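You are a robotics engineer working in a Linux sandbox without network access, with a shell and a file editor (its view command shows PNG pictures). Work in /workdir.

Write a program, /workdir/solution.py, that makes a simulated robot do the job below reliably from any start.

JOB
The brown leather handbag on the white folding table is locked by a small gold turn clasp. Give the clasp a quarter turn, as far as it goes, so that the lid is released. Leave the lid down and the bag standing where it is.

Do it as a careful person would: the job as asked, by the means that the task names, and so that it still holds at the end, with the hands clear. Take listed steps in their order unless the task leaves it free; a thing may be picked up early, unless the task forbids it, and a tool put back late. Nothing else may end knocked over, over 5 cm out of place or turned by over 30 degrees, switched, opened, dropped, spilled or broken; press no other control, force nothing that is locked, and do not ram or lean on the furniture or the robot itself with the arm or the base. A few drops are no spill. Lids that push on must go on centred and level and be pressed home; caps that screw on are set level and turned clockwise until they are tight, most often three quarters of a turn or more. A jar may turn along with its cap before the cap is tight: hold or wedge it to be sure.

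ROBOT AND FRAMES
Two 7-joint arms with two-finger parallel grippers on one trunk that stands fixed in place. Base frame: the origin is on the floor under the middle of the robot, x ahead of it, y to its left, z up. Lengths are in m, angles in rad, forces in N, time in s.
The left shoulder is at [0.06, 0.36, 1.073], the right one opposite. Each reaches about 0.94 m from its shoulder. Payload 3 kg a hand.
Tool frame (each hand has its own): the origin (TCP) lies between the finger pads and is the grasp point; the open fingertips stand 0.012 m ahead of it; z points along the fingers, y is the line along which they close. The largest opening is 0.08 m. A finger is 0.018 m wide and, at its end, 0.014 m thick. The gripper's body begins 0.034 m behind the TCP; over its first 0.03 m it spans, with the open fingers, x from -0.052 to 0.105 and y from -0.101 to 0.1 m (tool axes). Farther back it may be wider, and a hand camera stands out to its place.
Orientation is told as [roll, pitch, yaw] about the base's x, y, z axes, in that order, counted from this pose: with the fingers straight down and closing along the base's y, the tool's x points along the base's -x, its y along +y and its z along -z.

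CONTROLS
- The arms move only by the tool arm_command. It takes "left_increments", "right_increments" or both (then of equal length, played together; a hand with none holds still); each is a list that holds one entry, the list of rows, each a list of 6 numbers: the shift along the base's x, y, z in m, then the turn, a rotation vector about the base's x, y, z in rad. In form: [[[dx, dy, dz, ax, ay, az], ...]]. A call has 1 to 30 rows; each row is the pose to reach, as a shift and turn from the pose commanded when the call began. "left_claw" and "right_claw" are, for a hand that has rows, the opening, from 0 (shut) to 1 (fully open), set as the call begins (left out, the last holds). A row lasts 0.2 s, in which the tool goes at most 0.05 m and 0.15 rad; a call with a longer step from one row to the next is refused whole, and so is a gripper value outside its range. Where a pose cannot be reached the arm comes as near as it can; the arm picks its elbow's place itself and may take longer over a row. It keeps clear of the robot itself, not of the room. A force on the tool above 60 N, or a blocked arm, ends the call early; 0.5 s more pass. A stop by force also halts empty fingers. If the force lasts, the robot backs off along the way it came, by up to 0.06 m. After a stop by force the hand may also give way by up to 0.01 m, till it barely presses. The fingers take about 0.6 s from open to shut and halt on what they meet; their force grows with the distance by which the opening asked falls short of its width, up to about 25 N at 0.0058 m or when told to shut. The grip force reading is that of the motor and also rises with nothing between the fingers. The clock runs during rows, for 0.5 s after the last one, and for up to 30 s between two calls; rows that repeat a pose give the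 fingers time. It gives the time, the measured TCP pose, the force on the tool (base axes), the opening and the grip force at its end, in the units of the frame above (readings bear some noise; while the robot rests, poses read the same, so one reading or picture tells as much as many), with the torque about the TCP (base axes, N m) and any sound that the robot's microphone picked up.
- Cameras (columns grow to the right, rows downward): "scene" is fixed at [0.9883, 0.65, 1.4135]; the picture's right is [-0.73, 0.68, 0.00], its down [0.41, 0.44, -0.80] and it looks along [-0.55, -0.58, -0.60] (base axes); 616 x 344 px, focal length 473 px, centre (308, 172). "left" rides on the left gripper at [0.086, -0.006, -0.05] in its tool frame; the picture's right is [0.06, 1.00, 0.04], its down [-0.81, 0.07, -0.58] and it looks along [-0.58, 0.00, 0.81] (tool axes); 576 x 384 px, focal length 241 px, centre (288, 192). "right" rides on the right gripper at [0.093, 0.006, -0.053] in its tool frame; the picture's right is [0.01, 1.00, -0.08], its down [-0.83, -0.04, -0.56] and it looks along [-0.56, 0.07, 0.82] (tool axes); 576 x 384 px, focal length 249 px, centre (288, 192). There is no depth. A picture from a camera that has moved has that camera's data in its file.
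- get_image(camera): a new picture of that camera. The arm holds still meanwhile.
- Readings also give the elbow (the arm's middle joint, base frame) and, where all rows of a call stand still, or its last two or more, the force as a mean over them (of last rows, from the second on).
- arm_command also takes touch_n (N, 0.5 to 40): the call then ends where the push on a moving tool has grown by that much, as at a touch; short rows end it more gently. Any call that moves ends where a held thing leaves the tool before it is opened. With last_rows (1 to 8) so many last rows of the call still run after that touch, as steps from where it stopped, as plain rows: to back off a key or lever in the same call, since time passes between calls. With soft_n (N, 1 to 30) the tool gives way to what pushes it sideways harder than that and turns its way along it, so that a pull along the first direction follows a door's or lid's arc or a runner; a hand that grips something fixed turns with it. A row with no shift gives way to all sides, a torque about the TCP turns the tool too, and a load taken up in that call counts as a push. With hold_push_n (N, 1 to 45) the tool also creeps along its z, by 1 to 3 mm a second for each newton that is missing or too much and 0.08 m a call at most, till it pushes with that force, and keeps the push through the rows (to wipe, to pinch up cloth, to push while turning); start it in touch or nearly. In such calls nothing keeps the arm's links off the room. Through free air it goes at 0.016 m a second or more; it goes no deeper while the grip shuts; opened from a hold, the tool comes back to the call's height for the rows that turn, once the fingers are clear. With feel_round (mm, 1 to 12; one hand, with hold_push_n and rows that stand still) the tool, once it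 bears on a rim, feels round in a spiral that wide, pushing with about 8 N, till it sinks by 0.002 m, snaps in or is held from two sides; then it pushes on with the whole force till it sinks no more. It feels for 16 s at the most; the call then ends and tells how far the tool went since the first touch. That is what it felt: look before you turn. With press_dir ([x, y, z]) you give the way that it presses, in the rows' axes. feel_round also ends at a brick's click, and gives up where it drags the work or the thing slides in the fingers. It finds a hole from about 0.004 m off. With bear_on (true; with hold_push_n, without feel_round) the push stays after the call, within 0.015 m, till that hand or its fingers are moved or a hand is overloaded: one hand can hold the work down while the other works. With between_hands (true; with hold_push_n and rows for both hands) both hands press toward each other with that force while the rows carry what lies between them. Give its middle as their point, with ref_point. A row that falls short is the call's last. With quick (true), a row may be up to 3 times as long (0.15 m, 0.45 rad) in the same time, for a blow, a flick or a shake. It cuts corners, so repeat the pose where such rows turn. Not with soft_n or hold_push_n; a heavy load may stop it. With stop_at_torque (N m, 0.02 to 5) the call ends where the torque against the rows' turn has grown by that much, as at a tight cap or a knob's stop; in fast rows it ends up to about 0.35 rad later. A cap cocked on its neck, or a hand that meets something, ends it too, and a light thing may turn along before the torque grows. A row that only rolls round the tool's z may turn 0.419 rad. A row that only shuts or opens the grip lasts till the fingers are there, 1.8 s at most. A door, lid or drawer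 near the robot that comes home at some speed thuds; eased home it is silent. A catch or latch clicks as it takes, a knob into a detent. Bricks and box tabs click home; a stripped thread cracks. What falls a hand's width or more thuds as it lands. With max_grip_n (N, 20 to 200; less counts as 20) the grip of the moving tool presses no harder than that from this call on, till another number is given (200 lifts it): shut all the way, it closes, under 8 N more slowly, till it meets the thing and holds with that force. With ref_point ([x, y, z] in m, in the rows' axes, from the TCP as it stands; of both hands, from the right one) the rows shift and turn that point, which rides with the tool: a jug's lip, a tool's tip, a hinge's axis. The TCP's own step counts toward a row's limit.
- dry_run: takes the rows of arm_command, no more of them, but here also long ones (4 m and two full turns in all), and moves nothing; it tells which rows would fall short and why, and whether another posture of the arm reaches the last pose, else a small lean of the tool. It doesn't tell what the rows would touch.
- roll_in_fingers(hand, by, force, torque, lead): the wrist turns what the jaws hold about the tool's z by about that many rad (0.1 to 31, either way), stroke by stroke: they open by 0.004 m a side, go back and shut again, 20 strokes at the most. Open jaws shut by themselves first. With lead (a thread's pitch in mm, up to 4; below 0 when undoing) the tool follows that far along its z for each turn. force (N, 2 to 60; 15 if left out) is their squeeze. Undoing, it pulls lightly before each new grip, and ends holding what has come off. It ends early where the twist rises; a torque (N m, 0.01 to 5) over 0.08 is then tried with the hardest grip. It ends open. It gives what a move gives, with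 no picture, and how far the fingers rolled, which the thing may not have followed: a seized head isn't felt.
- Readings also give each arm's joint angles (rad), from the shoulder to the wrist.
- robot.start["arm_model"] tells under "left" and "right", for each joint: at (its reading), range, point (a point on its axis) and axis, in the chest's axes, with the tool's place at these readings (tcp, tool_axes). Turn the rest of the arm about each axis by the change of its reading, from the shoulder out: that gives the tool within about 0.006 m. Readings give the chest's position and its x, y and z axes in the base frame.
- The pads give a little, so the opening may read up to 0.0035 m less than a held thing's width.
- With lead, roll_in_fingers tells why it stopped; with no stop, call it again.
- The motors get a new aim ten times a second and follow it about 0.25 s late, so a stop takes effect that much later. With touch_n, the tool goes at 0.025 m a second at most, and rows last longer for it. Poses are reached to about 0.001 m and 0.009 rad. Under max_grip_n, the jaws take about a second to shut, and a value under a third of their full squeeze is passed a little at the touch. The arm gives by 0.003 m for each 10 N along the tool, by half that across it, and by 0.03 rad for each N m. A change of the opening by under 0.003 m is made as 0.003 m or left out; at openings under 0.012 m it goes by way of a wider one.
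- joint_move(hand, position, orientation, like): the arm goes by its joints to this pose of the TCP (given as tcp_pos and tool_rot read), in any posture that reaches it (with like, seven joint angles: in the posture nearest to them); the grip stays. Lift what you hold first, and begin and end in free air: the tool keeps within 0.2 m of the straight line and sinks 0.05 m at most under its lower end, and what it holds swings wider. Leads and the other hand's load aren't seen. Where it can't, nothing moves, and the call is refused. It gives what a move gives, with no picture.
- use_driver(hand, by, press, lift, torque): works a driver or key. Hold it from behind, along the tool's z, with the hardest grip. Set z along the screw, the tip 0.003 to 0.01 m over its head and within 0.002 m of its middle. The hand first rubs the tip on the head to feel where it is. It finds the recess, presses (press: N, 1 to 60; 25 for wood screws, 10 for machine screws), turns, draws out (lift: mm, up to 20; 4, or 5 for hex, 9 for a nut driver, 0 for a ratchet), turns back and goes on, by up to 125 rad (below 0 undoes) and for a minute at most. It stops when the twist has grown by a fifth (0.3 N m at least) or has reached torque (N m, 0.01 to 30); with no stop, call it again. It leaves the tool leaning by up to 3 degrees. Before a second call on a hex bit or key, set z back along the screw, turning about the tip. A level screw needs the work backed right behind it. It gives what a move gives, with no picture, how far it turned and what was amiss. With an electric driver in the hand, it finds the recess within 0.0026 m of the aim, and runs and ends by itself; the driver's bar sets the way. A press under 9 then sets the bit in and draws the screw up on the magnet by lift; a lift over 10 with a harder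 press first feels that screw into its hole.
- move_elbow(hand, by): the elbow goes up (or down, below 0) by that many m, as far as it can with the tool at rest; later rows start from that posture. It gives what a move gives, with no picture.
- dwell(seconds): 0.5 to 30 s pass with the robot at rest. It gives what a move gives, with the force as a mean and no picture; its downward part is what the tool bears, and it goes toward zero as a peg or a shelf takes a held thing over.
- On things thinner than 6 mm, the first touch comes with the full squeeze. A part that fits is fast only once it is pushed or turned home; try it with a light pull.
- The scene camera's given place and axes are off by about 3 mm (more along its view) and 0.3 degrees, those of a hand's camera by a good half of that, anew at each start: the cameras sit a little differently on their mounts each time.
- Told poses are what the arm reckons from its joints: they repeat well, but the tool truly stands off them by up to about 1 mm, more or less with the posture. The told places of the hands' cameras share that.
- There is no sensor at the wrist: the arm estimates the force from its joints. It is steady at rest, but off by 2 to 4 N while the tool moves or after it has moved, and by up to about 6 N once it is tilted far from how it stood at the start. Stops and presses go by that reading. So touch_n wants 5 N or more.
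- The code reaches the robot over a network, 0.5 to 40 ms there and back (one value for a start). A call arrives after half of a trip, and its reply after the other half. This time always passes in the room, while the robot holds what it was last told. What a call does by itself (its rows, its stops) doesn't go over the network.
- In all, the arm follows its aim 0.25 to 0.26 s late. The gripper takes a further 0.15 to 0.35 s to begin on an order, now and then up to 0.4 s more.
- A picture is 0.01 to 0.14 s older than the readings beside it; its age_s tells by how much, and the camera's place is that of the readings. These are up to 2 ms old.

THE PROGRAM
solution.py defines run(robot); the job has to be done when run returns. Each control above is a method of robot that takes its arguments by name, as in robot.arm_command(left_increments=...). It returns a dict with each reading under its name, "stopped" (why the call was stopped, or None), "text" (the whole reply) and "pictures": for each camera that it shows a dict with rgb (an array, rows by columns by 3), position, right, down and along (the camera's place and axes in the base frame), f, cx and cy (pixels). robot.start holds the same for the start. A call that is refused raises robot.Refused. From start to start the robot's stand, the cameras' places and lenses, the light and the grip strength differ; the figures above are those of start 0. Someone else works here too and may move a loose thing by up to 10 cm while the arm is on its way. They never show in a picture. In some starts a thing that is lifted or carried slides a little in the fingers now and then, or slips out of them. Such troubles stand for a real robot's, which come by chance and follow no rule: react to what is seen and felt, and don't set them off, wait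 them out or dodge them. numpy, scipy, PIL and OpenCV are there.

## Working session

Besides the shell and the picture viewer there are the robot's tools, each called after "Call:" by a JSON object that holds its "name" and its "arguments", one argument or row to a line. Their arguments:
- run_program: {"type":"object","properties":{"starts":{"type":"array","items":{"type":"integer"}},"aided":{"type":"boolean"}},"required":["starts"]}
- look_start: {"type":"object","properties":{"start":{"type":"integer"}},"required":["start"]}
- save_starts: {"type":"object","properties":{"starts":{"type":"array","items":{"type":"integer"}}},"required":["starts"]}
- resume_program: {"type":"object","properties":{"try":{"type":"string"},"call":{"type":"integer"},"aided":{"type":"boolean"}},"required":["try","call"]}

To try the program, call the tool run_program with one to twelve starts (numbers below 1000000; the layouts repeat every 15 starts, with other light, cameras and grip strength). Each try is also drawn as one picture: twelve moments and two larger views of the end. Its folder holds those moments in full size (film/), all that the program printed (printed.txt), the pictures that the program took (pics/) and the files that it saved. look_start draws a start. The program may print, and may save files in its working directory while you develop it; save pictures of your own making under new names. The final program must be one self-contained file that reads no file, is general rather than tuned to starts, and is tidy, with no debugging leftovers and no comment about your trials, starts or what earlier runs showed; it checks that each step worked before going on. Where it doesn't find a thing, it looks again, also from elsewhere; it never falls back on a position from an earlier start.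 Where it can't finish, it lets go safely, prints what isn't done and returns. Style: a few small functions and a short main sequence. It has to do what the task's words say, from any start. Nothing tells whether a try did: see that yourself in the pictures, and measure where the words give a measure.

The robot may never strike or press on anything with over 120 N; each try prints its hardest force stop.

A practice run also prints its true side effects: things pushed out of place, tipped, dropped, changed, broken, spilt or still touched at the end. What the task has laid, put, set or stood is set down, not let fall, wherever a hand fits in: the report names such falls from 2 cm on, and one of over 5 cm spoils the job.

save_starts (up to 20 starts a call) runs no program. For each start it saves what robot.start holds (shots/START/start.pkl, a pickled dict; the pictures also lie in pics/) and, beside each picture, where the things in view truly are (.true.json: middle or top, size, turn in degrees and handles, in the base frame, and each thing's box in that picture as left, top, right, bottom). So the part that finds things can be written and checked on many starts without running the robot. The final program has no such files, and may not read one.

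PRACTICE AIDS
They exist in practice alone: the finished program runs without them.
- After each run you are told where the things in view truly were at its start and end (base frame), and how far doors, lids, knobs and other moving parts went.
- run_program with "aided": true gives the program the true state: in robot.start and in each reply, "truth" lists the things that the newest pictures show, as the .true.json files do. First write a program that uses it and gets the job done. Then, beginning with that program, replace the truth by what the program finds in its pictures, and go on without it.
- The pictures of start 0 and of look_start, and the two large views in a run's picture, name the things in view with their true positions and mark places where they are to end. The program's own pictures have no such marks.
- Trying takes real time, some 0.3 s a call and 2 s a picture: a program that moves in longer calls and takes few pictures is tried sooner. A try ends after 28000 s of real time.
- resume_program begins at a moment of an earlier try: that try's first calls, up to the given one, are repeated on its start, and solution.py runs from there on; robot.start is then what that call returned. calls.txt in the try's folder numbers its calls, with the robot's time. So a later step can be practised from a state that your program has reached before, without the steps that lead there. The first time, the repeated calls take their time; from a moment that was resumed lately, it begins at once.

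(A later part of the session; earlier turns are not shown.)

View /workdir/pics/z.png

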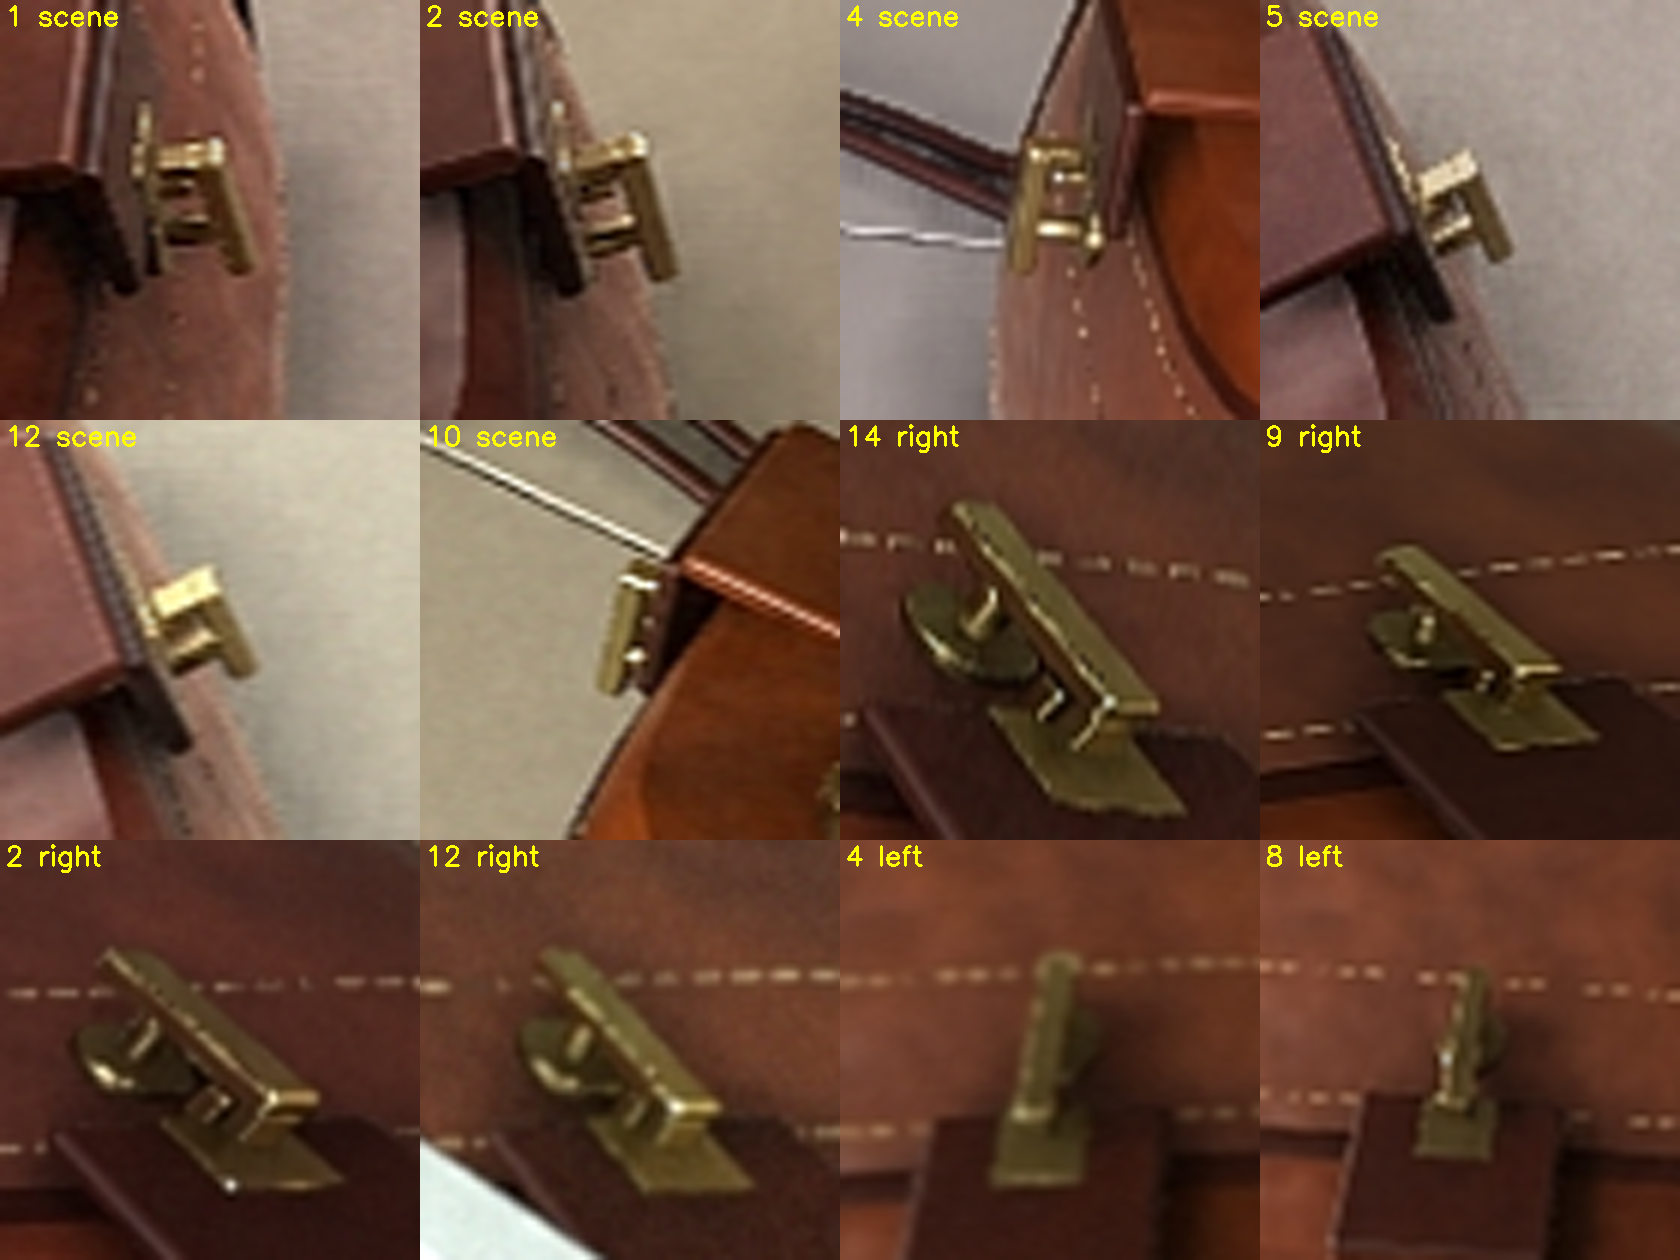

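```bash
cd /workdir; cat > kin.py <<'E'
import pickle,numpy as np
from scipy.spatial.transform import Rotation as Rot
from scipy.optimize import least_squares
def fk(m,q,chest=np.array([0,0,1.073])):
    R=np.eye(3);t=np.zeros(3);pts=[]
    for a,p,ax,qq in zip(m['at'],m['point'],m['axis'],q):
        p=np.array(p);ax=np.array(ax)/np.linalg.norm(ax)
        pts.append(R@p+t+chest)
        r=Rot.from_rotvec(ax*(qq-a)).as_matrix()
        t=t+R@(p-r@p);R=R@r
    return R@np.array(m['tcp'])+t+chest,R@np.array(m['tool_axes']).T,np.array(pts)
def ik(m,p,R,q0,w=1e-3):
    lo,hi=np.array(m['range']).T
    def f(q):
        pp,RR,_=fk(m,q)
        return np.r_[pp-p,0.3*Rot.from_matrix(RR@R.T).as_rotvec(),w*(q-q0)]
    s=least_squares(f,np.clip(q0,lo+1e-3,hi-1e-3),bounds=(lo,hi))
    return s.x,np.linalg.norm(s.fun[:6])
if __name__=='__main__':
    np.set_printoptions(precision=2,suppress=True,linewidth=200)
    d=pickle.load(open('shots/0/start.pkl','rb'))
    m=d['arm_model']['left'];lo,hi=np.array(m['range']).T
    rng=np.random.default_rng(0)
    R=np.array([[0,0,1],[0,-1,0],[1,0,0]],float).T
    out=[]
    for i in range(120):
        q,e=ik(m,np.array([0.828,0.237,0.882]),R,rng.uniform(lo,hi))
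        if e<1e-3 and abs(q[0])<1.6:
            pts=fk(m,q)[2]
            out.append((pts[3][2],q,pts[3],pts[4]))
    for o in sorted(out,key=lambda o:-o[0]):
        if o[0]>0.95: print(o[1],'elbow',o[2],'wrist',o[3])
E
python3 kin.py
```

```text
[ 0.33  0.8  -0.15  1.73 -2.86  0.95 -0.06] elbow [0.33 0.28 1.23] wrist [0.62 0.24 0.97]
[ 0.33  0.8  -0.15  1.73 -2.86  0.95 -0.06] elbow [0.33 0.28 1.23] wrist [0.62 0.24 0.97]
[ 0.33  0.8  -0.15  1.73 -2.86  0.95 -0.06] elbow [0.33 0.28 1.23] wrist [0.62 0.24 0.97]
[ 0.33  0.8  -0.15  1.73 -2.86  0.95 -0.06] elbow [0.33 0.28 1.23] wrist [0.62 0.24 0.97]
[ 0.33  0.8  -0.15  1.73 -2.86  0.95 -0.06] elbow [0.33 0.28 1.23] wrist [0.62 0.24 0.97]
[ 0.33  0.8  -0.15  1.73 -2.86  0.95 -0.06] elbow [0.33 0.28 1.23] wrist [0.62 0.24 0.97]
[ 0.33  0.8  -0.15  1.73 -2.86  0.95 -0.06] elbow [0.33 0.28 1.23] wrist [0.62 0.24 0.97]
[ 0.33  0.8  -0.15  1.73 -2.86  0.95 -0.06] elbow [0.33 0.28 1.23] wrist [0.62 0.24 0.97]
[ 0.33  0.8  -0.15  1.73 -2.86  0.95 -0.06] elbow [0.33 0.28 1.23] wrist [0.62 0.24 0.97]
[ 0.33  0.8  -0.15  1.73 -2.86  0.95 -0.06] elbow [0.33 0.28 1.23] wrist [0.62 0.24 0.97]
[ 0.33  0.8  -0.15  1.73 -2.86  0.95 -0.06] elbow [0.33 0.28 1.23] wrist [0.62 0.24 0.97]
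[ 0.33  0.8  -0.15  1.73 -2.86  0.95 -0.06] elbow [0.33 0.28 1.23] wrist [0.62 0.24 0.97]
[ 0.34  0.8  -0.16  1.73 -2.86  0.95 -0.05] elbow [0.33 0.28 1.23] wrist [0.62 0.24 0.97]
[ 0.7   0.91 -0.57  1.7  -2.74  0.86  0.19] elbow [0.31 0.21 1.21] wrist [0.62 0.22 0.97]
[ 0.81  0.98 -0.7   1.69 -2.7   0.82  0.29] elbow [0.3  0.18 1.2 ] wrist [0.62 0.21 0.97]
[ 0.82  0.99 -0.71  1.69 -2.7   0.81  0.3 ] elbow [0.3  0.18 1.19] wrist [0.62 0.21 0.97]
[ 0.84  1.01 -0.74  1.69 -2.69  0.8   0.32] elbow [0.3  0.17 1.19] wrist [0.62 0.21 0.97]
[ 0.88  1.04 -0.79  1.68 -2.67  0.78  0.36] elbow [0.3  0.16 1.18] wrist [0.62 0.21 0.96]
[ 0.9   1.06 -0.81  1.68 -2.67  0.77  0.38] elbow [0.3  0.16 1.18] wrist [0.62 0.2  0.96]
[ 0.93  1.09 -0.85  1.68 -2.66  0.76  0.41] elbow [0.29 0.15 1.17] wrist [0.62 0.2  0.96]
[ 0.94  1.1  -0.87  1.67 -2.65  0.75  0.43] elbow [0.29 0.15 1.17] wrist [0.62 0.2  0.96]
[ 0.95  1.11 -0.87  1.67 -2.65  0.75  0.43] elbow [0.29 0.15 1.17] wrist [0.62 0.2  0.96]
[ 1.1   1.33 -1.09  1.64 -2.58  0.63  0.67] elbow [0.27 0.11 1.11] wrist [0.62 0.18 0.95]
[ 1.12  1.37 -1.13  1.63 -2.57  0.61  0.71] elbow [0.27 0.11 1.1 ] wrist [0.62 0.18 0.95]
[ 1.14  1.44 -1.18  1.62 -2.56  0.57  0.78] elbow [0.26 0.1  1.08] wrist [0.62 0.18 0.94]
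[-0.82  1.5   1.19  1.73  2.86  0.95 -1.09] elbow [0.33 0.54 1.07] wrist [0.62 0.32 0.92]
[-0.82  1.5   1.19  1.73  2.86  0.95 -1.09] elbow [0.33 0.54 1.07] wrist [0.62 0.32 0.92]
[-0.82  1.5   1.19  1.73  2.86  0.95 -1.09] elbow [0.33 0.54 1.07] wrist [0.62 0.32 0.92]
[-0.82  1.5   1.19  1.73  2.86  0.95 -1.09] elbow [0.33 0.54 1.07] wrist [0.62 0.32 0.92]
[-0.82  1.5   1.19  1.73  2.86  0.95 -1.09] elbow [0.33 0.54 1.07] wrist [0.62 0.32 0.92]
[-0.82  1.5   1.19  1.73  2.86  0.95 -1.09] elbow [0.33 0.54 1.07] wrist [0.62 0.32 0.92]
[-0.82  1.5   1.19  1.73  2.86  0.95 -1.09] elbow [0.33 0.54 1.07] wrist [0.62 0.32 0.92]
[-0.82  1.5   1.19  1.73  2.86  0.95 -1.09] elbow [0.33 0.54 1.07] wrist [0.62 0.32 0.92]
[-0.82  1.5   1.19  1.73  2.86  0.95 -1.09] elbow [0.33 0.54 1.07] wrist [0.62 0.32 0.92]
[-0.82  1.5   1.19  1.73  2.86  0.95 -1.09] elbow [0.33 0.54 1.07] wrist [0.62 0.32 0.92]
[-0.82  1.5   1.19  1.73  2.86  0.95 -1.09] elbow [0.33 0.54 1.07] wrist [0.62 0.32 0.92]
[-0.82  1.5   1.19  1.73  2.86  0.95 -1.09] elbow [0.33 0.54 1.07] wrist [0.62 0.32 0.92]
[-0.82  1.5   1.19  1.73  2.86  0.95 -1.09] elbow [0.33 0.54 1.07] wrist [0.62 0.32 0.92]
[-0.82  1.5   1.19  1.73  2.86  0.95 -1.09] elbow [0.33 0.54 1.07] wrist [0.62 0.32 0.92]
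[-0.82  1.5   1.19  1.73  2.86  0.95 -1.09] elbow [0.33 0.54 1.07] wrist [0.62 0.32 0.92]
[-0.82  1.5   1.19  1.73  2.86  0.95 -1.09] elbow [0.33 0.54 1.07] wrist [0.62 0.32 0.92]
[-0.82  1.5   1.19  1.73  2.86  0.95 -1.09] elbow [0.33 0.54 1.07] wrist [0.62 0.32 0.92]
[-0.83  1.53  1.21  1.73  2.85  0.94 -1.12] elbow [0.33 0.54 1.06] wrist [0.62 0.32 0.92]
[-0.87  1.66  1.29  1.71  2.79  0.9  -1.23] elbow [0.32 0.55 1.02] wrist [0.62 0.32 0.91]
[ 1.22  1.72 -1.38  1.57 -2.54  0.42  1.08] elbow [0.24 0.1  1.01] wrist [0.62 0.16 0.92]
[-0.89  1.72  1.32  1.71  2.77  0.88 -1.28] elbow [0.32 0.55 1.01] wrist [0.62 0.32 0.91]
[-0.89  1.72  1.33  1.71  2.77  0.88 -1.29] elbow [0.32 0.55 1.01] wrist [0.62 0.32 0.91]
[-0.89  1.72  1.33  1.71  2.77  0.88 -1.29] elbow [0.32 0.55 1.  ] wrist [0.62 0.32 0.91]
[-0.89  1.73  1.33  1.71  2.77  0.88 -1.29] elbow [0.32 0.55 1.  ] wrist [0.62 0.32 0.91]
```

```bash
cd /workdir; cat > solution.py <<'E'
import numpy as np, pickle
from scipy.spatial.transform import Rotation as Rot
np.set_printoptions(precision=4,suppress=True,linewidth=200)
R0=np.diag([-1.,1,-1])
def pose(r): return np.array(r['left_tcp_pos']),Rot.from_euler('xyz',r['left_tool_rot']).as_matrix()@R0
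def show(tag,r): print(tag,r['clock'],r['left_tcp_pos'],r['left_tool_rot'],'F',r['left_contact_force'],'T',r['left_torque'],'w',r['left_gripper_width'],r['left_grasp_force'],'q',r['left_joint angles'],r['stopped'],list(r.get('pictures',{})), [(t['now'],t['pivot']) for t in r.get('truth',[]) if 'clasp' in t['name']])
def move(robot,r,p,R,step=0.03,**kw):
    p0,Ra=pose(r);d=np.r_[p-p0,Rot.from_matrix(R@Ra.T).as_rotvec()]
    n=int(max(np.linalg.norm(d[:3])/step,np.linalg.norm(d[3:])/0.12))+1
    return robot.arm_command(left_increments=[[list(d*(i+1)/n) for i in range(n)]],**kw)
def run(robot):
    r=robot.start
    print(r['truth'])
    tr=r['truth'] if isinstance(r['truth'],list) else r['truth']['things']
    c=[t for t in tr if 'clasp' in t['name']][0]
    a=np.array(c['axis']);a/=np.linalg.norm(a);piv=np.array(c['pivot']);up=np.array([0,0,1.])
    R=np.c_[up,np.cross(a,up),a]
    r=robot.joint_move(hand='left',position=list(piv-0.16*a+0.15*up),orientation=list(Rot.from_matrix(R@R0).as_euler('xyz')),like=[0.75,0.95,-0.63,1.7,-2.72,0.84,0.24])
    show('jm',r);print(r['text'])
    for back,h,s in [(0.14,0.04,0),(0.08,0,0.04),(0.08,0,-0.04),(0.05,0,0),(0.03,0,0),(0.009,0,0)]:
        r=move(robot,r,piv-back*a+h*up+s*np.cross(up,a),R);show('mv',r)
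    print(r['text'],list(r))
    r=robot.arm_command(left_increments=[[[0]*6]*3],left_claw=0);show('grip',r)
    for i in range(11):
        r=robot.arm_command(left_increments=[[[0,0,0]+list(a*0.08*(k+1)) for k in range(2)]],stop_at_torque=0.4);show('turn',r)
        print(r['text'][-300:])
        if r['stopped']: break
    r=robot.arm_command(left_increments=[[[0]*6]*3],left_claw=0.6);show('open',r)
    p,Rn=pose(r)
    r=move(robot,r,p-0.06*a,Rn);show('back',r)
    r=move(robot,r,p-0.06*a,R,left_claw=1);show('back',r)
E
```

```text
(no output)
```

Call:
{"name": "run_program", "arguments": {
  "starts": [0],
  "aided": true
}}

```text
start 0: the program ran to its end; ended at 24 s after 18 calls; force stops 0; side effects: none; picture: runs/003_start0/film.png
truly, at the start (base frame, m): handbag turn clasp middle [0.83, 0.237, 0.889], turned to 0.0 degrees (shut 0.0, open 90.0); shoulder strap middle [0.764, 0.458, 0.76]
truly, at the end (base frame, m): handbag turn clasp middle [0.829, 0.23, 0.886], turned to 59.8 degrees (shut 0.0, open 90.0); handbag lid middle [0.912, 0.234, 0.933], turned to -0.0 degrees (shut 0.0, open 105.0); leather handbag middle [0.915, 0.234, 0.824], turned -91.0 degrees; shoulder strap middle [0.764, 0.458, 0.759]
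truly, parts that move: handbag turn clasp turns from 0 (shut) to 90 (open) degrees: 0 at the start, 0 to 59.8 on the way, 59.8 at the end; handbag lid turns from 0 (shut) to 105 (open) degrees: -0 at the start, -0 to 0.1 on the way, -0 at the end
798, -0.016, 1.196, 0.651]
right_elbow: [0.165, -0.2861, 1.373]
left joints allow a turn about the tool's z of: [4.014, -2.618]
chest position: [0.0, 0.0001, 1.0729]
chest axes: [[1.0, 0.0, 0.0001], [0.0, 1.0, 0.0], [-0.0001, 0.0, 1.0]]
turn 16.6 [0.8259, 0.2376, 0.8817] [-1.573, 0.777, 1.538] F [-2.6, -2.6, -4.3] T [-0.34, -0.46, 0.5] w 0.0099 25.1 q [1.016, 1.183, -0.96, 1.681, -2.669, 0.738, -0.236] None [] [(45.4, [0.835, 0.237, 0.882])]
t_grasp_force: 0.1
right_joint angles: [0.55, 0.148, 0.096, 1.798, -0.016, 1.196, 0.651]
right_elbow: [0.165, -0.2861, 1.373]
left joints allow a turn about the tool's z of: [3.84, -2.793]
chest position: [0.0001, 0.0002, 1.0729]
chest axes: [[1.0, 0.0, 0.0], [0.0, 1.0, -0.0001], [0.0, 0.0001, 1.0]]
turn 17.6 [0.8259, 0.2375, 0.8818] [-1.573, 0.625, 1.539] F [-4.2, -1.8, -4.4] T [-0.54, -0.53, 0.55] w 0.0099 25.3 q [1.042, 1.223, -0.998, 1.674, -2.651, 0.716, -0.351] None [] [(54.1, [0.835, 0.236, 0.882])]
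sp_force: 0.0
right_joint angles: [0.55, 0.148, 0.096, 1.798, -0.016, 1.196, 0.651]
right_elbow: [0.165, -0.2861, 1.373]
left joints allow a turn about the tool's z of: [3.665, -2.967]
chest position: [0.0, 0.0002, 1.0729]
chest axes: [[1.0, 0.0, 0.0001], [0.0, 1.0, -0.0001], [-0.0001, 0.0001, 1.0]]
turn 18.6 [0.8261, 0.239, 0.881] [-1.573, 0.529, 1.552] F [-3.3, -1.5, -4.5] T [-0.33, -0.35, 0.33] w 0.0099 24.7 q [1.056, 1.248, -1.019, 1.667, -2.628, 0.696, -0.433] stopped in row 2 (left hand): the torque grew by the amount asked; the commanded pose is now the measured one [] [(59.8, [0.835, 0.236, 0.882])]
 1.373]
left joints allow a turn about the tool's z of: [3.665, -2.967]
chest position: [0.0002, 0.0002, 1.0729]
chest axes: [[1.0, 0.0, -0.0001], [0.0, 1.0, -0.0001], [0.0001, 0.0001, 1.0]]
stopped in row 2 (left hand): the torque grew by the amount asked; the commanded pose is now the measured one
open 20.1 [0.8267, 0.2382, 0.8818] [-1.573, 0.529, 1.552] F [-2.2, -2.9, -4.4] T [-0.24, -0.26, 0.37] w 0.0478 0.0 q [1.054, 1.248, -1.021, 1.663, -2.628, 0.695, -0.435] None [] [(59.8, [0.835, 0.236, 0.882])]
back 21.2 [0.7662, 0.2397, 0.8816] [-1.573, 0.529, 1.552] F [-1.6, -3.5, -3.7] T [-0.11, -0.41, 0.42] w 0.0478 0.1 q [1.208, 1.176, -1.037, 1.92, -2.627, 0.794, -0.407] None [] [(59.8, [0.835, 0.236, 0.882])]
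back 23.6 [0.7666, 0.2406, 0.882] [0.917, 1.571, -2.255] F [-2.0, -3.5, -3.6] T [-0.17, -0.27, 0.39] w 0.0798 0.1 q [0.988, 0.916, -0.796, 1.955, -2.73, 0.929, 0.387] None [] [(59.8, [0.835, 0.236, 0.882])]
```

```bash
cd /workdir; grep -E '^(jm|mv|grip|turn|open|back) ' runs/003_start0/printed.txt; sed -n 2,60p runs/003_start0/printed.txt | grep -vE '^(jm|mv|grip|turn|open|back) '; ls runs/003_start0/*; cat runs/003_start0/calls.txt | cut -c1-150
```

```text
jm 4.5 [0.675, 0.2412, 1.0321] [2.147, 1.571, -1.026] F [-1.7, -3.3, -3.2] T [-0.15, -0.2, 0.34] w 0.08 0.0 q [1.354, 0.305, -1.117, 2.346, -2.857, 0.873, 0.096] None [] [(0.0, [0.835, 0.237, 0.882])]
mv 5.9 [0.695, 0.242, 0.9212] [2.419, 1.565, -0.754] F [-1.5, -2.8, -3.6] T [-0.21, -0.29, 0.29] w 0.08 0.1 q [1.145, 0.686, -0.871, 2.25, -2.758, 1.018, 0.33] None [] [(0.0, [0.835, 0.237, 0.882])]
mv 7.0 [0.7562, 0.2793, 0.882] [-0.729, 1.571, 2.38] F [-2.1, -3.4, -3.4] T [-0.07, -0.19, 0.45] w 0.08 0.0 q [0.944, 0.881, -0.794, 2.03, -2.808, 0.997, 0.422] None [] [(0.0, [0.835, 0.237, 0.882])]
mv 8.1 [0.754, 0.199, 0.8826] [-0.681, 1.565, 2.443] F [-0.9, -1.8, -3.6] T [-0.16, -0.33, 0.19] w 0.08 0.1 q [1.026, 0.878, -0.757, 1.958, -2.642, 0.909, 0.283] None [] [(0.0, [0.835, 0.237, 0.882])]
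mv 9.0 [0.7851, 0.2379, 0.8816] [2.431, 1.567, -0.749] F [-2.2, -3.8, -4.3] T [-0.27, -0.46, 0.38] w 0.08 0.1 q [0.923, 0.929, -0.756, 1.883, -2.745, 0.915, 0.367] None [] [(0.0, [0.835, 0.237, 0.882])]
mv 9.7 [0.8043, 0.2391, 0.8827] [-0.743, 1.567, 2.371] F [-2.4, -3.5, -3.3] T [-0.17, -0.25, 0.27] w 0.08 0.1 q [0.885, 0.958, -0.749, 1.801, -2.74, 0.862, 0.351] None [] [(0.0, [0.835, 0.237, 0.882])]
mv 10.4 [0.8266, 0.2375, 0.8816] [-0.642, 1.566, 2.473] F [-2.7, -3.2, -4.4] T [-0.19, -0.36, 0.39] w 0.08 0.0 q [0.852, 1.011, -0.75, 1.698, -2.731, 0.812, 0.356] None [] [(0.0, [0.835, 0.237, 0.882])]
grip 12.1 [0.826, 0.2371, 0.8816] [2.859, 1.569, -0.316] F [-2.3, -3.0, -3.1] T [-0.09, -0.69, 0.38] w 0.0099 25.1 q [0.852, 1.011, -0.749, 1.703, -2.737, 0.826, 0.363] None [] [(0.0, [0.835, 0.236, 0.882])]
turn 13.0 [0.826, 0.2372, 0.8816] [-1.587, 1.417, 1.524] F [-4.2, -2.9, -4.1] T [-0.26, -0.44, 0.5] w 0.0099 24.8 q [0.883, 1.037, -0.787, 1.7, -2.721, 0.81, 0.239] None [] [(8.8, [0.835, 0.236, 0.882])]
turn 13.9 [0.8258, 0.2371, 0.8816] [-1.578, 1.259, 1.534] F [-5.8, -1.5, -2.1] T [-0.27, -0.23, 0.23] w 0.0098 24.9 q [0.916, 1.066, -0.827, 1.695, -2.707, 0.794, 0.113] None [] [(17.9, [0.835, 0.236, 0.882])]
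turn 14.8 [0.8258, 0.2372, 0.8816] [-1.575, 1.096, 1.538] F [-7.8, -2.7, -1.6] T [-0.3, -0.1, 0.41] w 0.0098 25.1 q [0.948, 1.1, -0.869, 1.691, -2.693, 0.777, -0.01] None [] [(27.1, [0.835, 0.236, 0.882])]
turn 15.7 [0.8258, 0.2372, 0.8817] [-1.574, 0.937, 1.539] F [-6.0, -3.4, -3.1] T [-0.38, -0.37, 0.42] w 0.0098 25.4 q [0.977, 1.134, -0.908, 1.686, -2.677, 0.759, -0.133] None [] [(36.2, [0.835, 0.236, 0.882])]
turn 16.6 [0.8259, 0.2376, 0.8817] [-1.573, 0.777, 1.538] F [-2.6, -2.6, -4.3] T [-0.34, -0.46, 0.5] w 0.0099 25.1 q [1.016, 1.183, -0.96, 1.681, -2.669, 0.738, -0.236] None [] [(45.4, [0.835, 0.237, 0.882])]
turn 17.6 [0.8259, 0.2375, 0.8818] [-1.573, 0.625, 1.539] F [-4.2, -1.8, -4.4] T [-0.54, -0.53, 0.55] w 0.0099 25.3 q [1.042, 1.223, -0.998, 1.674, -2.651, 0.716, -0.351] None [] [(54.1, [0.835, 0.236, 0.882])]
turn 18.6 [0.8261, 0.239, 0.881] [-1.573, 0.529, 1.552] F [-3.3, -1.5, -4.5] T [-0.33, -0.35, 0.33] w 0.0099 24.7 q [1.056, 1.248, -1.019, 1.667, -2.628, 0.696, -0.433] stopped in row 2 (left hand): the torque grew by the amount asked; the commanded pose is now the measured one [] [(59.8, [0.835, 0.236, 0.882])]
open 20.1 [0.8267, 0.2382, 0.8818] [-1.573, 0.529, 1.552] F [-2.2, -2.9, -4.4] T [-0.24, -0.26, 0.37] w 0.0478 0.0 q [1.054, 1.248, -1.021, 1.663, -2.628, 0.695, -0.435] None [] [(59.8, [0.835, 0.236, 0.882])]
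back 21.2 [0.7662, 0.2397, 0.8816] [-1.573, 0.529, 1.552] F [-1.6, -3.5, -3.7] T [-0.11, -0.41, 0.42] w 0.0478 0.1 q [1.208, 1.176, -1.037, 1.92, -2.627, 0.794, -0.407] None [] [(59.8, [0.835, 0.236, 0.882])]
back 23.6 [0.7666, 0.2406, 0.882] [0.917, 1.571, -2.255] F [-2.0, -3.5, -3.6] T [-0.17, -0.27, 0.39] w 0.0798 0.1 q [0.988, 0.916, -0.796, 1.955, -2.73, 0.929, 0.387] None [] [(59.8, [0.835, 0.236, 0.882])]
<frozen runpy>:88: UserWarning: Gimbal lock detected. Setting third angle to zero since it is not possible to uniquely determine all angles.
clock: 4.5
left_tcp_pos: [0.675, 0.2412, 1.0321]
left_tool_rot: [2.147, 1.571, -1.026]
left_contact_force: [-1.7, -3.3, -3.2]
left_torque: [-0.15, -0.2, 0.34]
left_gripper_width: 0.08
left_grasp_force: 0.0
left_joint angles: [1.354, 0.305, -1.117, 2.346, -2.857, 0.873, 0.096]
left_elbow: [0.16, 0.25, 1.3639]
right_tcp_pos: [0.5445, 0.0008, 1.1027]
right_tool_rot: [0.0, 0.0, 0.0]
right_contact_force: [-1.6, -0.3, 0.1]
right_torque: [0.14, -0.27, -0.06]
right_gripper_width: 0.08
right_grasp_force: 0.0
right_joint angles: [0.552, 0.148, 0.094, 1.798, -0.016, 1.196, 0.651]
right_elbow: [0.165, -0.2861, 1.373]
chest position: [0.0001, 0.0001, 1.0729]
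chest axes: [[1.0, 0.0, 0.0], [0.0, 1.0, 0.0], [0.0, 0.0, 1.0]]
clock: 10.4
left_tcp_pos: [0.8266, 0.2375, 0.8816]
left_tool_rot: [-0.642, 1.566, 2.473]
left_contact_force: [-2.7, -3.2, -4.4]
left_torque: [-0.19, -0.36, 0.39]
left_gripper_width: 0.08
left_grasp_force: 0.0
left_joint angles: [0.852, 1.011, -0.75, 1.698, -2.731, 0.812, 0.356]
left_elbow: [0.3002, 0.1721, 1.19]
right_tcp_pos: [0.5444, 0.0011, 1.1027]
right_tool_rot: [0.0, -0.002, 0.0]
right_contact_force: [0.6, -0.7, 3.6]
right_torque: [0.07, 0.2, 0.04]
right_gripper_width: 0.08
right_grasp_force: 0.1
right_joint angles: [0.552, 0.148, 0.096, 1.798, -0.016, 1.196, 0.651]
right_elbow: [0.165, -0.2861, 1.373]
left joints allow a turn about the tool's z of: [4.712, -1.92]
chest position: [0.0001, 0.0002, 1.0729]
chest axes: [[1.0, 0.0, 0.0], [0.0, 1.0, -0.0001], [0.0, 0.0001, 1.0]] ['stopped', 'text', 'clock', 'left_tcp_pos', 'left_tool_rot', 'left_contact_force', 'left_torque', 'left_gripper_width', 'left_grasp_force', 'left_joint angles', 'left_elbow', 'right_tcp_pos', 'right_tool_rot', 'right_contact_force', 'right_torque', 'right_gripper_width', 'right_grasp_force', 'right_joint angles', 'right_elbow', "left joints allow a turn about the tool's z of", 'chest position', 'chest axes', 'truth', 'pictures']
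8
right_grasp_force: 0.0
right_joint angles: [0.55, 0.148, 0.096, 1.798, -0.016, 1.196, 0.651]
right_elbow: [0.165, -0.2861, 1.373]
left joints allow a turn about the tool's z of: [4.538, -2.094]
chest position: [0.0001, 0.0001, 1.0729]
chest axes: [[1.0, 0.0, 0.0], [0.0, 1.0, 0.0], [0.0, 0.0, 1.0]]
ght_grasp_force: 0.1
right_joint angles: [0.55, 0.148, 0.094, 1.798, -0.016, 1.196, 0.651]
runs/003_start0/calls.txt
runs/003_start0/film.png
runs/003_start0/printed.txt
runs/003_start0/solution.py

runs/003_start0/film:
00_0s.png
01_0s.png
02_6s.png
03_6s.png
04_12s.png
05_12s.png
06_18s.png
07_18s.png
08_24s.png
09_24s.png
10_24s.png
11_24s.png

runs/003_start0/pics:
000_left.json
000_left.png
000_right.json
000_right.png
000_scene.json
000_scene.png
1 4.5 s joint_move
2 5.9 s arm_command
3 7.0 s arm_command
4 8.1 s arm_command
5 9.0 s arm_command
6 9.7 s arm_command
7 10.4 s arm_command
8 12.1 s arm_command
9 13.0 s arm_command
10 13.9 s arm_command
11 14.8 s arm_command
12 15.7 s arm_command
13 16.6 s arm_command
14 17.6 s arm_command
15 18.6 s arm_command
16 20.1 s arm_command
17 21.2 s arm_command
18 23.6 s arm_command
```

View /workdir/runs/003_start0/film.png

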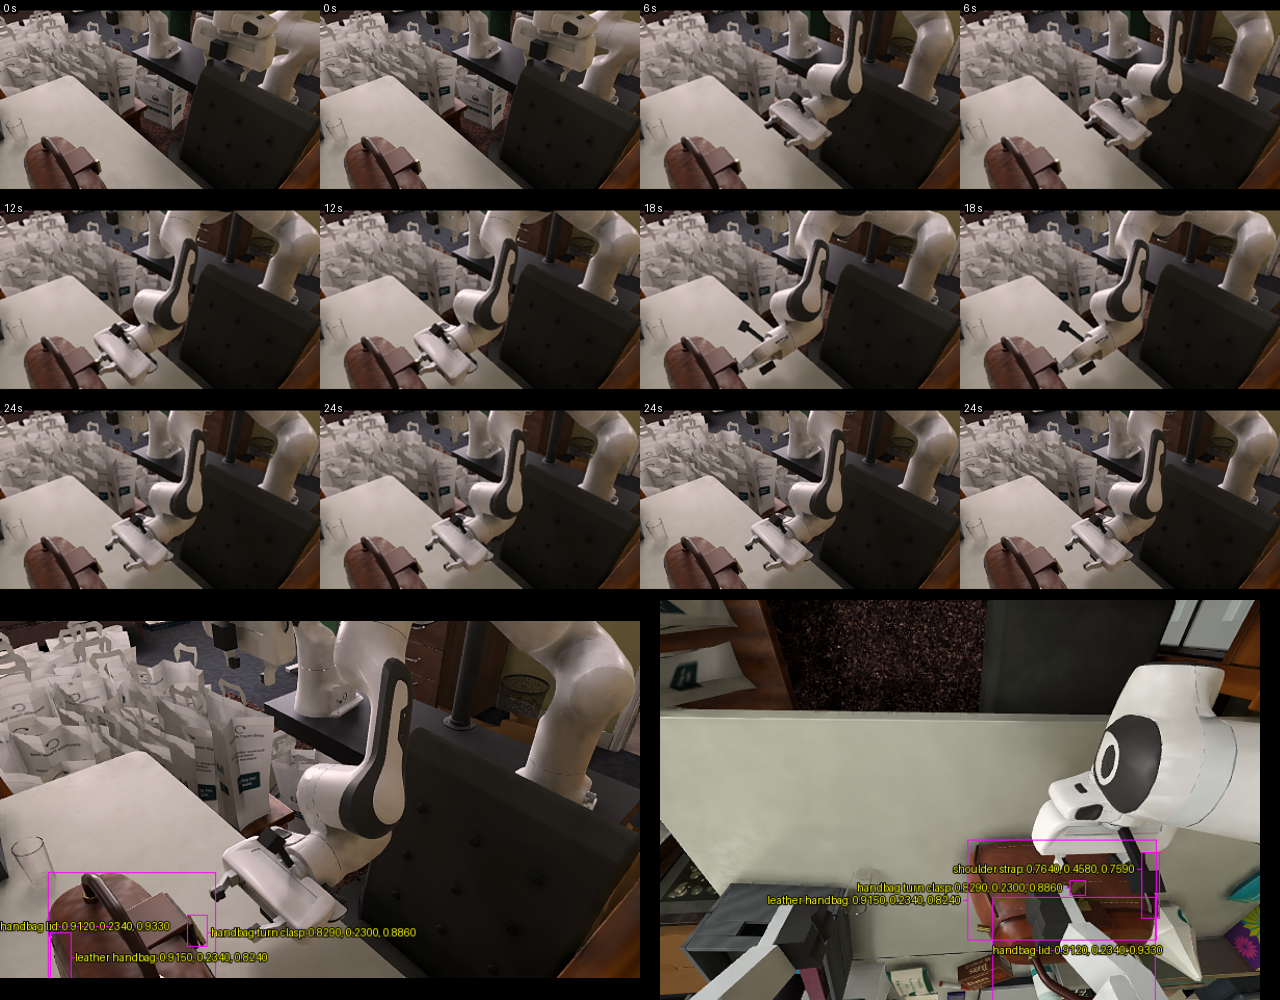

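```bash
cd /workdir; cat > solution.py <<'E'
import numpy as np, pickle, warnings
warnings.simplefilter('ignore')
from scipy.spatial.transform import Rotation as Rot
np.set_printoptions(precision=4,suppress=True,linewidth=200)
R0=np.diag([-1.,1,-1])
def pose(r): return np.array(r['left_tcp_pos']),Rot.from_euler('xyz',r['left_tool_rot']).as_matrix()@R0
def show(tag,r):
    R=pose(r)[1]
    print(tag,r['clock'],r['left_tcp_pos'],'roll %.1f'%np.degrees(np.arctan2(-R[2,1],R[2,0])),'F',r['left_contact_force'],'T',r['left_torque'],'w',r['left_gripper_width'],r['stopped'], [(t['now'],t['pivot']) for t in r.get('truth',[]) if 'clasp' in t['name']],[l for l in r['text'].split('\n') if 'sound' in l or 'click' in l])
def move(robot,r,p,R,step=0.03,**kw):
    p0,Ra=pose(r);d=np.r_[p-p0,Rot.from_matrix(R@Ra.T).as_rotvec()]
    n=int(max(np.linalg.norm(d[:3])/step,np.linalg.norm(d[3:])/0.12))+1
    return robot.arm_command(left_increments=[[list(d*min(i+1,n)/n) for i in range(n+1)]],**kw)
def run(robot):
    r=robot.start;log=[]
    def pic(tag):
        g=robot.get_image(camera='left');log.append((tag,g));return g
    c=[t for t in r['truth'] if 'clasp' in t['name']][0]
    a=np.array(c['axis']);a/=np.linalg.norm(a);piv=np.array(c['pivot']);up=np.array([0,0,1.])
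    R=np.c_[up,np.cross(a,up),a]
    r=robot.joint_move(hand='left',position=list(piv-0.16*a+0.15*up),orientation=list(Rot.from_matrix(R@R0).as_euler('xyz')),like=[0.75,0.95,-0.63,1.7,-2.72,0.84,0.24])
    g=pic('jm');print(list(g))
    for back,h,s in [(0.14,0.0,0),(0.07,-0.03,0.06),(0.07,-0.03,-0.06),(0.07,-0.03,0),(0.05,0,0),(0.03,0,0),(0.009,0,0)]:
        r=move(robot,r,piv-back*a+h*up+s*np.cross(up,a),R);show('mv',r);pic('mv')
    r=robot.arm_command(left_increments=[[[0]*6]*3],left_claw=0);show('grip',r);pic('grip')
    r=robot.arm_command(left_increments=[[[0,0,0]+list(a*0.1*(k+1)) for k in range(14)]]);show('turn',r)
    for i in range(9):
        r=robot.arm_command(left_increments=[[[0,0,0]+list(a*0.04) for k in range(3)]]);show('turn',r)
    pic('turned')
    r=robot.arm_command(left_increments=[[[0]*6]*3],left_claw=0.6);show('open',r)
    p,Rn=pose(r)
    r=move(robot,r,p-0.06*a,Rn);show('back',r);pic('back')
    r=move(robot,r,p-0.06*a-0.03*up,R,left_claw=1);show('back',r);pic('end')
    pickle.dump(log,open('log.pkl','wb'))
E
```

```text
(no output)
```

Call:
{"name": "run_program", "arguments": {
  "starts": [0],
  "aided": true
}}

```text
start 0: the program ran to its end; ended at 37 s after 34 calls; force stops 0; side effects: none; picture: runs/004_start0/film.png
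truly, at the start (base frame, m): handbag turn clasp middle [0.83, 0.237, 0.889], turned to 0.0 degrees (shut 0.0, open 90.0); shoulder strap middle [0.764, 0.458, 0.76]
truly, at the end (base frame, m): handbag turn clasp middle [0.828, 0.227, 0.882], turned to 90.0 degrees (shut 0.0, open 90.0); leather handbag middle [0.913, 0.232, 0.824], turned -91.0 degrees; handbag lid middle [0.911, 0.232, 0.933], turned to -0.0 degrees (shut 0.0, open 105.0); shoulder strap middle [0.763, 0.458, 0.759]
truly, parts that move: handbag turn clasp turns from 0 (shut) to 90 (open) degrees: 0 at the start, 0 to 90 on the way, 90 at the end; handbag lid turns from 0 (shut) to 105 (open) degrees: -0 at the start, -0 to 8.4 on the way, -0 at the end
0.18, -0.13, 0.15] w 0.08 None [(0.0, [0.835, 0.237, 0.882])] []
mv 10.8 [0.7652, 0.2396, 0.8531] roll 0.0 F [-2.2, -4.8, -3.8] T [-0.23, -0.4, 0.48] w 0.08 None [(0.0, [0.835, 0.237, 0.882])] []
mv 12.0 [0.7851, 0.2385, 0.8813] roll 0.1 F [-2.5, -2.9, -3.9] T [-0.05, -0.36, 0.25] w 0.08 None [(0.0, [0.835, 0.237, 0.882])] []
mv 12.9 [0.805, 0.2381, 0.8815] roll 0.1 F [-2.8, -1.7, -4.5] T [-0.15, -0.37, 0.24] w 0.08 None [(0.0, [0.835, 0.237, 0.882])] []
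mv 13.8 [0.8256, 0.2374, 0.8824] roll -0.2 F [-1.7, -2.5, -3.4] T [-0.05, -0.26, 0.29] w 0.08 None [(0.0, [0.835, 0.237, 0.882])] []
grip 15.7 [0.8255, 0.2373, 0.8826] roll -0.2 F [2.6, -3.0, -4.1] T [-0.13, -0.45, 0.18] w 0.0098 None [(0.0, [0.835, 0.237, 0.882])] []
turn 19.2 [0.8251, 0.241, 0.8839] roll 78.5 F [-3.5, 1.3, -3.0] T [-1.19, -0.59, 0.74] w 0.0099 None [(77.4, [0.834, 0.234, 0.885])] []
turn 20.4 [0.8242, 0.2412, 0.8823] roll 82.2 F [-6.5, 1.6, -3.3] T [-0.35, -0.31, 0.68] w 0.0098 None [(82.1, [0.833, 0.234, 0.883])] []
turn 21.5 [0.8242, 0.2416, 0.8822] roll 84.7 F [-6.0, 0.9, -3.1] T [-0.43, -0.21, 0.78] w 0.0098 None [(84.6, [0.833, 0.235, 0.883])] []
turn 22.6 [0.8241, 0.2417, 0.8822] roll 86.8 F [-6.8, 0.8, -3.4] T [-0.39, -0.43, 0.77] w 0.0099 None [(86.7, [0.833, 0.235, 0.882])] []
turn 23.7 [0.8242, 0.2403, 0.8829] roll 89.1 F [-7.1, 1.5, -2.9] T [-0.34, -0.21, 0.65] w 0.0098 None [(89.0, [0.834, 0.233, 0.883])] []
turn 24.8 [0.8243, 0.2404, 0.8829] roll 90.8 F [-7.1, 2.0, -2.6] T [-0.74, -0.2, 0.57] w 0.0099 None [(90.0, [0.834, 0.234, 0.883])] []
turn 25.9 [0.8241, 0.2404, 0.8826] roll 92.7 F [-6.8, 1.5, -2.7] T [-0.8, -0.18, 0.35] w 0.0106 None [(90.0, [0.833, 0.234, 0.882])] []
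turn 27.0 [0.8245, 0.2402, 0.883] roll 95.1 F [-6.5, 1.6, -3.9] T [-0.86, -0.4, 0.4] w 0.0114 None [(90.0, [0.834, 0.234, 0.883])] []
turn 28.1 [0.8248, 0.2398, 0.8831] roll 97.3 F [-5.3, 0.3, -4.1] T [-0.88, -0.41, 0.43] w 0.012 None [(90.0, [0.834, 0.233, 0.883])] []
turn 29.2 [0.8247, 0.24, 0.8827] roll 99.5 F [-6.3, 1.6, -4.4] T [-0.84, -0.42, 0.36] w 0.0128 None [(90.0, [0.834, 0.234, 0.883])] []
open 31.6 [0.8241, 0.24, 0.8815] roll 99.0 F [-1.4, -2.8, -5.0] T [-0.09, -0.46, 0.34] w 0.0475 None [(90.0, [0.833, 0.234, 0.882])] []
back 32.9 [0.7658, 0.2388, 0.8824] roll 100.8 F [-2.4, -2.9, -3.8] T [-0.18, -0.3, 0.43] w 0.0477 None [(90.0, [0.833, 0.234, 0.882])] []
back 36.6 [0.7644, 0.2421, 0.8519] roll -0.1 F [-1.7, -4.0, -3.6] T [-0.2, -0.34, 0.52] w 0.0795 None [(90.0, [0.833, 0.234, 0.882])] []
```

```bash
cd /workdir; head -3 runs/004_start0/printed.txt | cut -c1-600; cat > vlog.py <<'E'
import pickle,sys,numpy as np,cv2
from PIL import Image
log=pickle.load(open(sys.argv[1]+'/log.pkl','rb'))
ims=[]
for tag,g in log:
    im=np.array(g['pictures']['left']['rgb']).copy();cv2.putText(im,str(len(ims))+tag,(5,25),0,0.9,(255,255,0),2);ims.append(im)
while len(ims)%3: ims.append(ims[0]*0)
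Image.fromarray(np.vstack([np.hstack(ims[i:i+3]) for i in range(0,len(ims),3)])).save('pics/v.png')
E
python3 vlog.py runs/004_start0
```

```text
['stopped', 'text', 'taken', 'truth', 'pictures']
mv 6.5 [0.6951, 0.2421, 0.8811] roll -0.1 F [-1.1, -2.5, -3.6] T [-0.16, -0.31, 0.3] w 0.08 None [(0.0, [0.835, 0.237, 0.882])] []
mv 8.0 [0.7665, 0.2987, 0.8529] roll -0.0 F [-2.0, -1.6, -3.8] T [-0.05, -0.32, 0.15] w 0.08 None [(0.0, [0.835, 0.237, 0.882])] []
```

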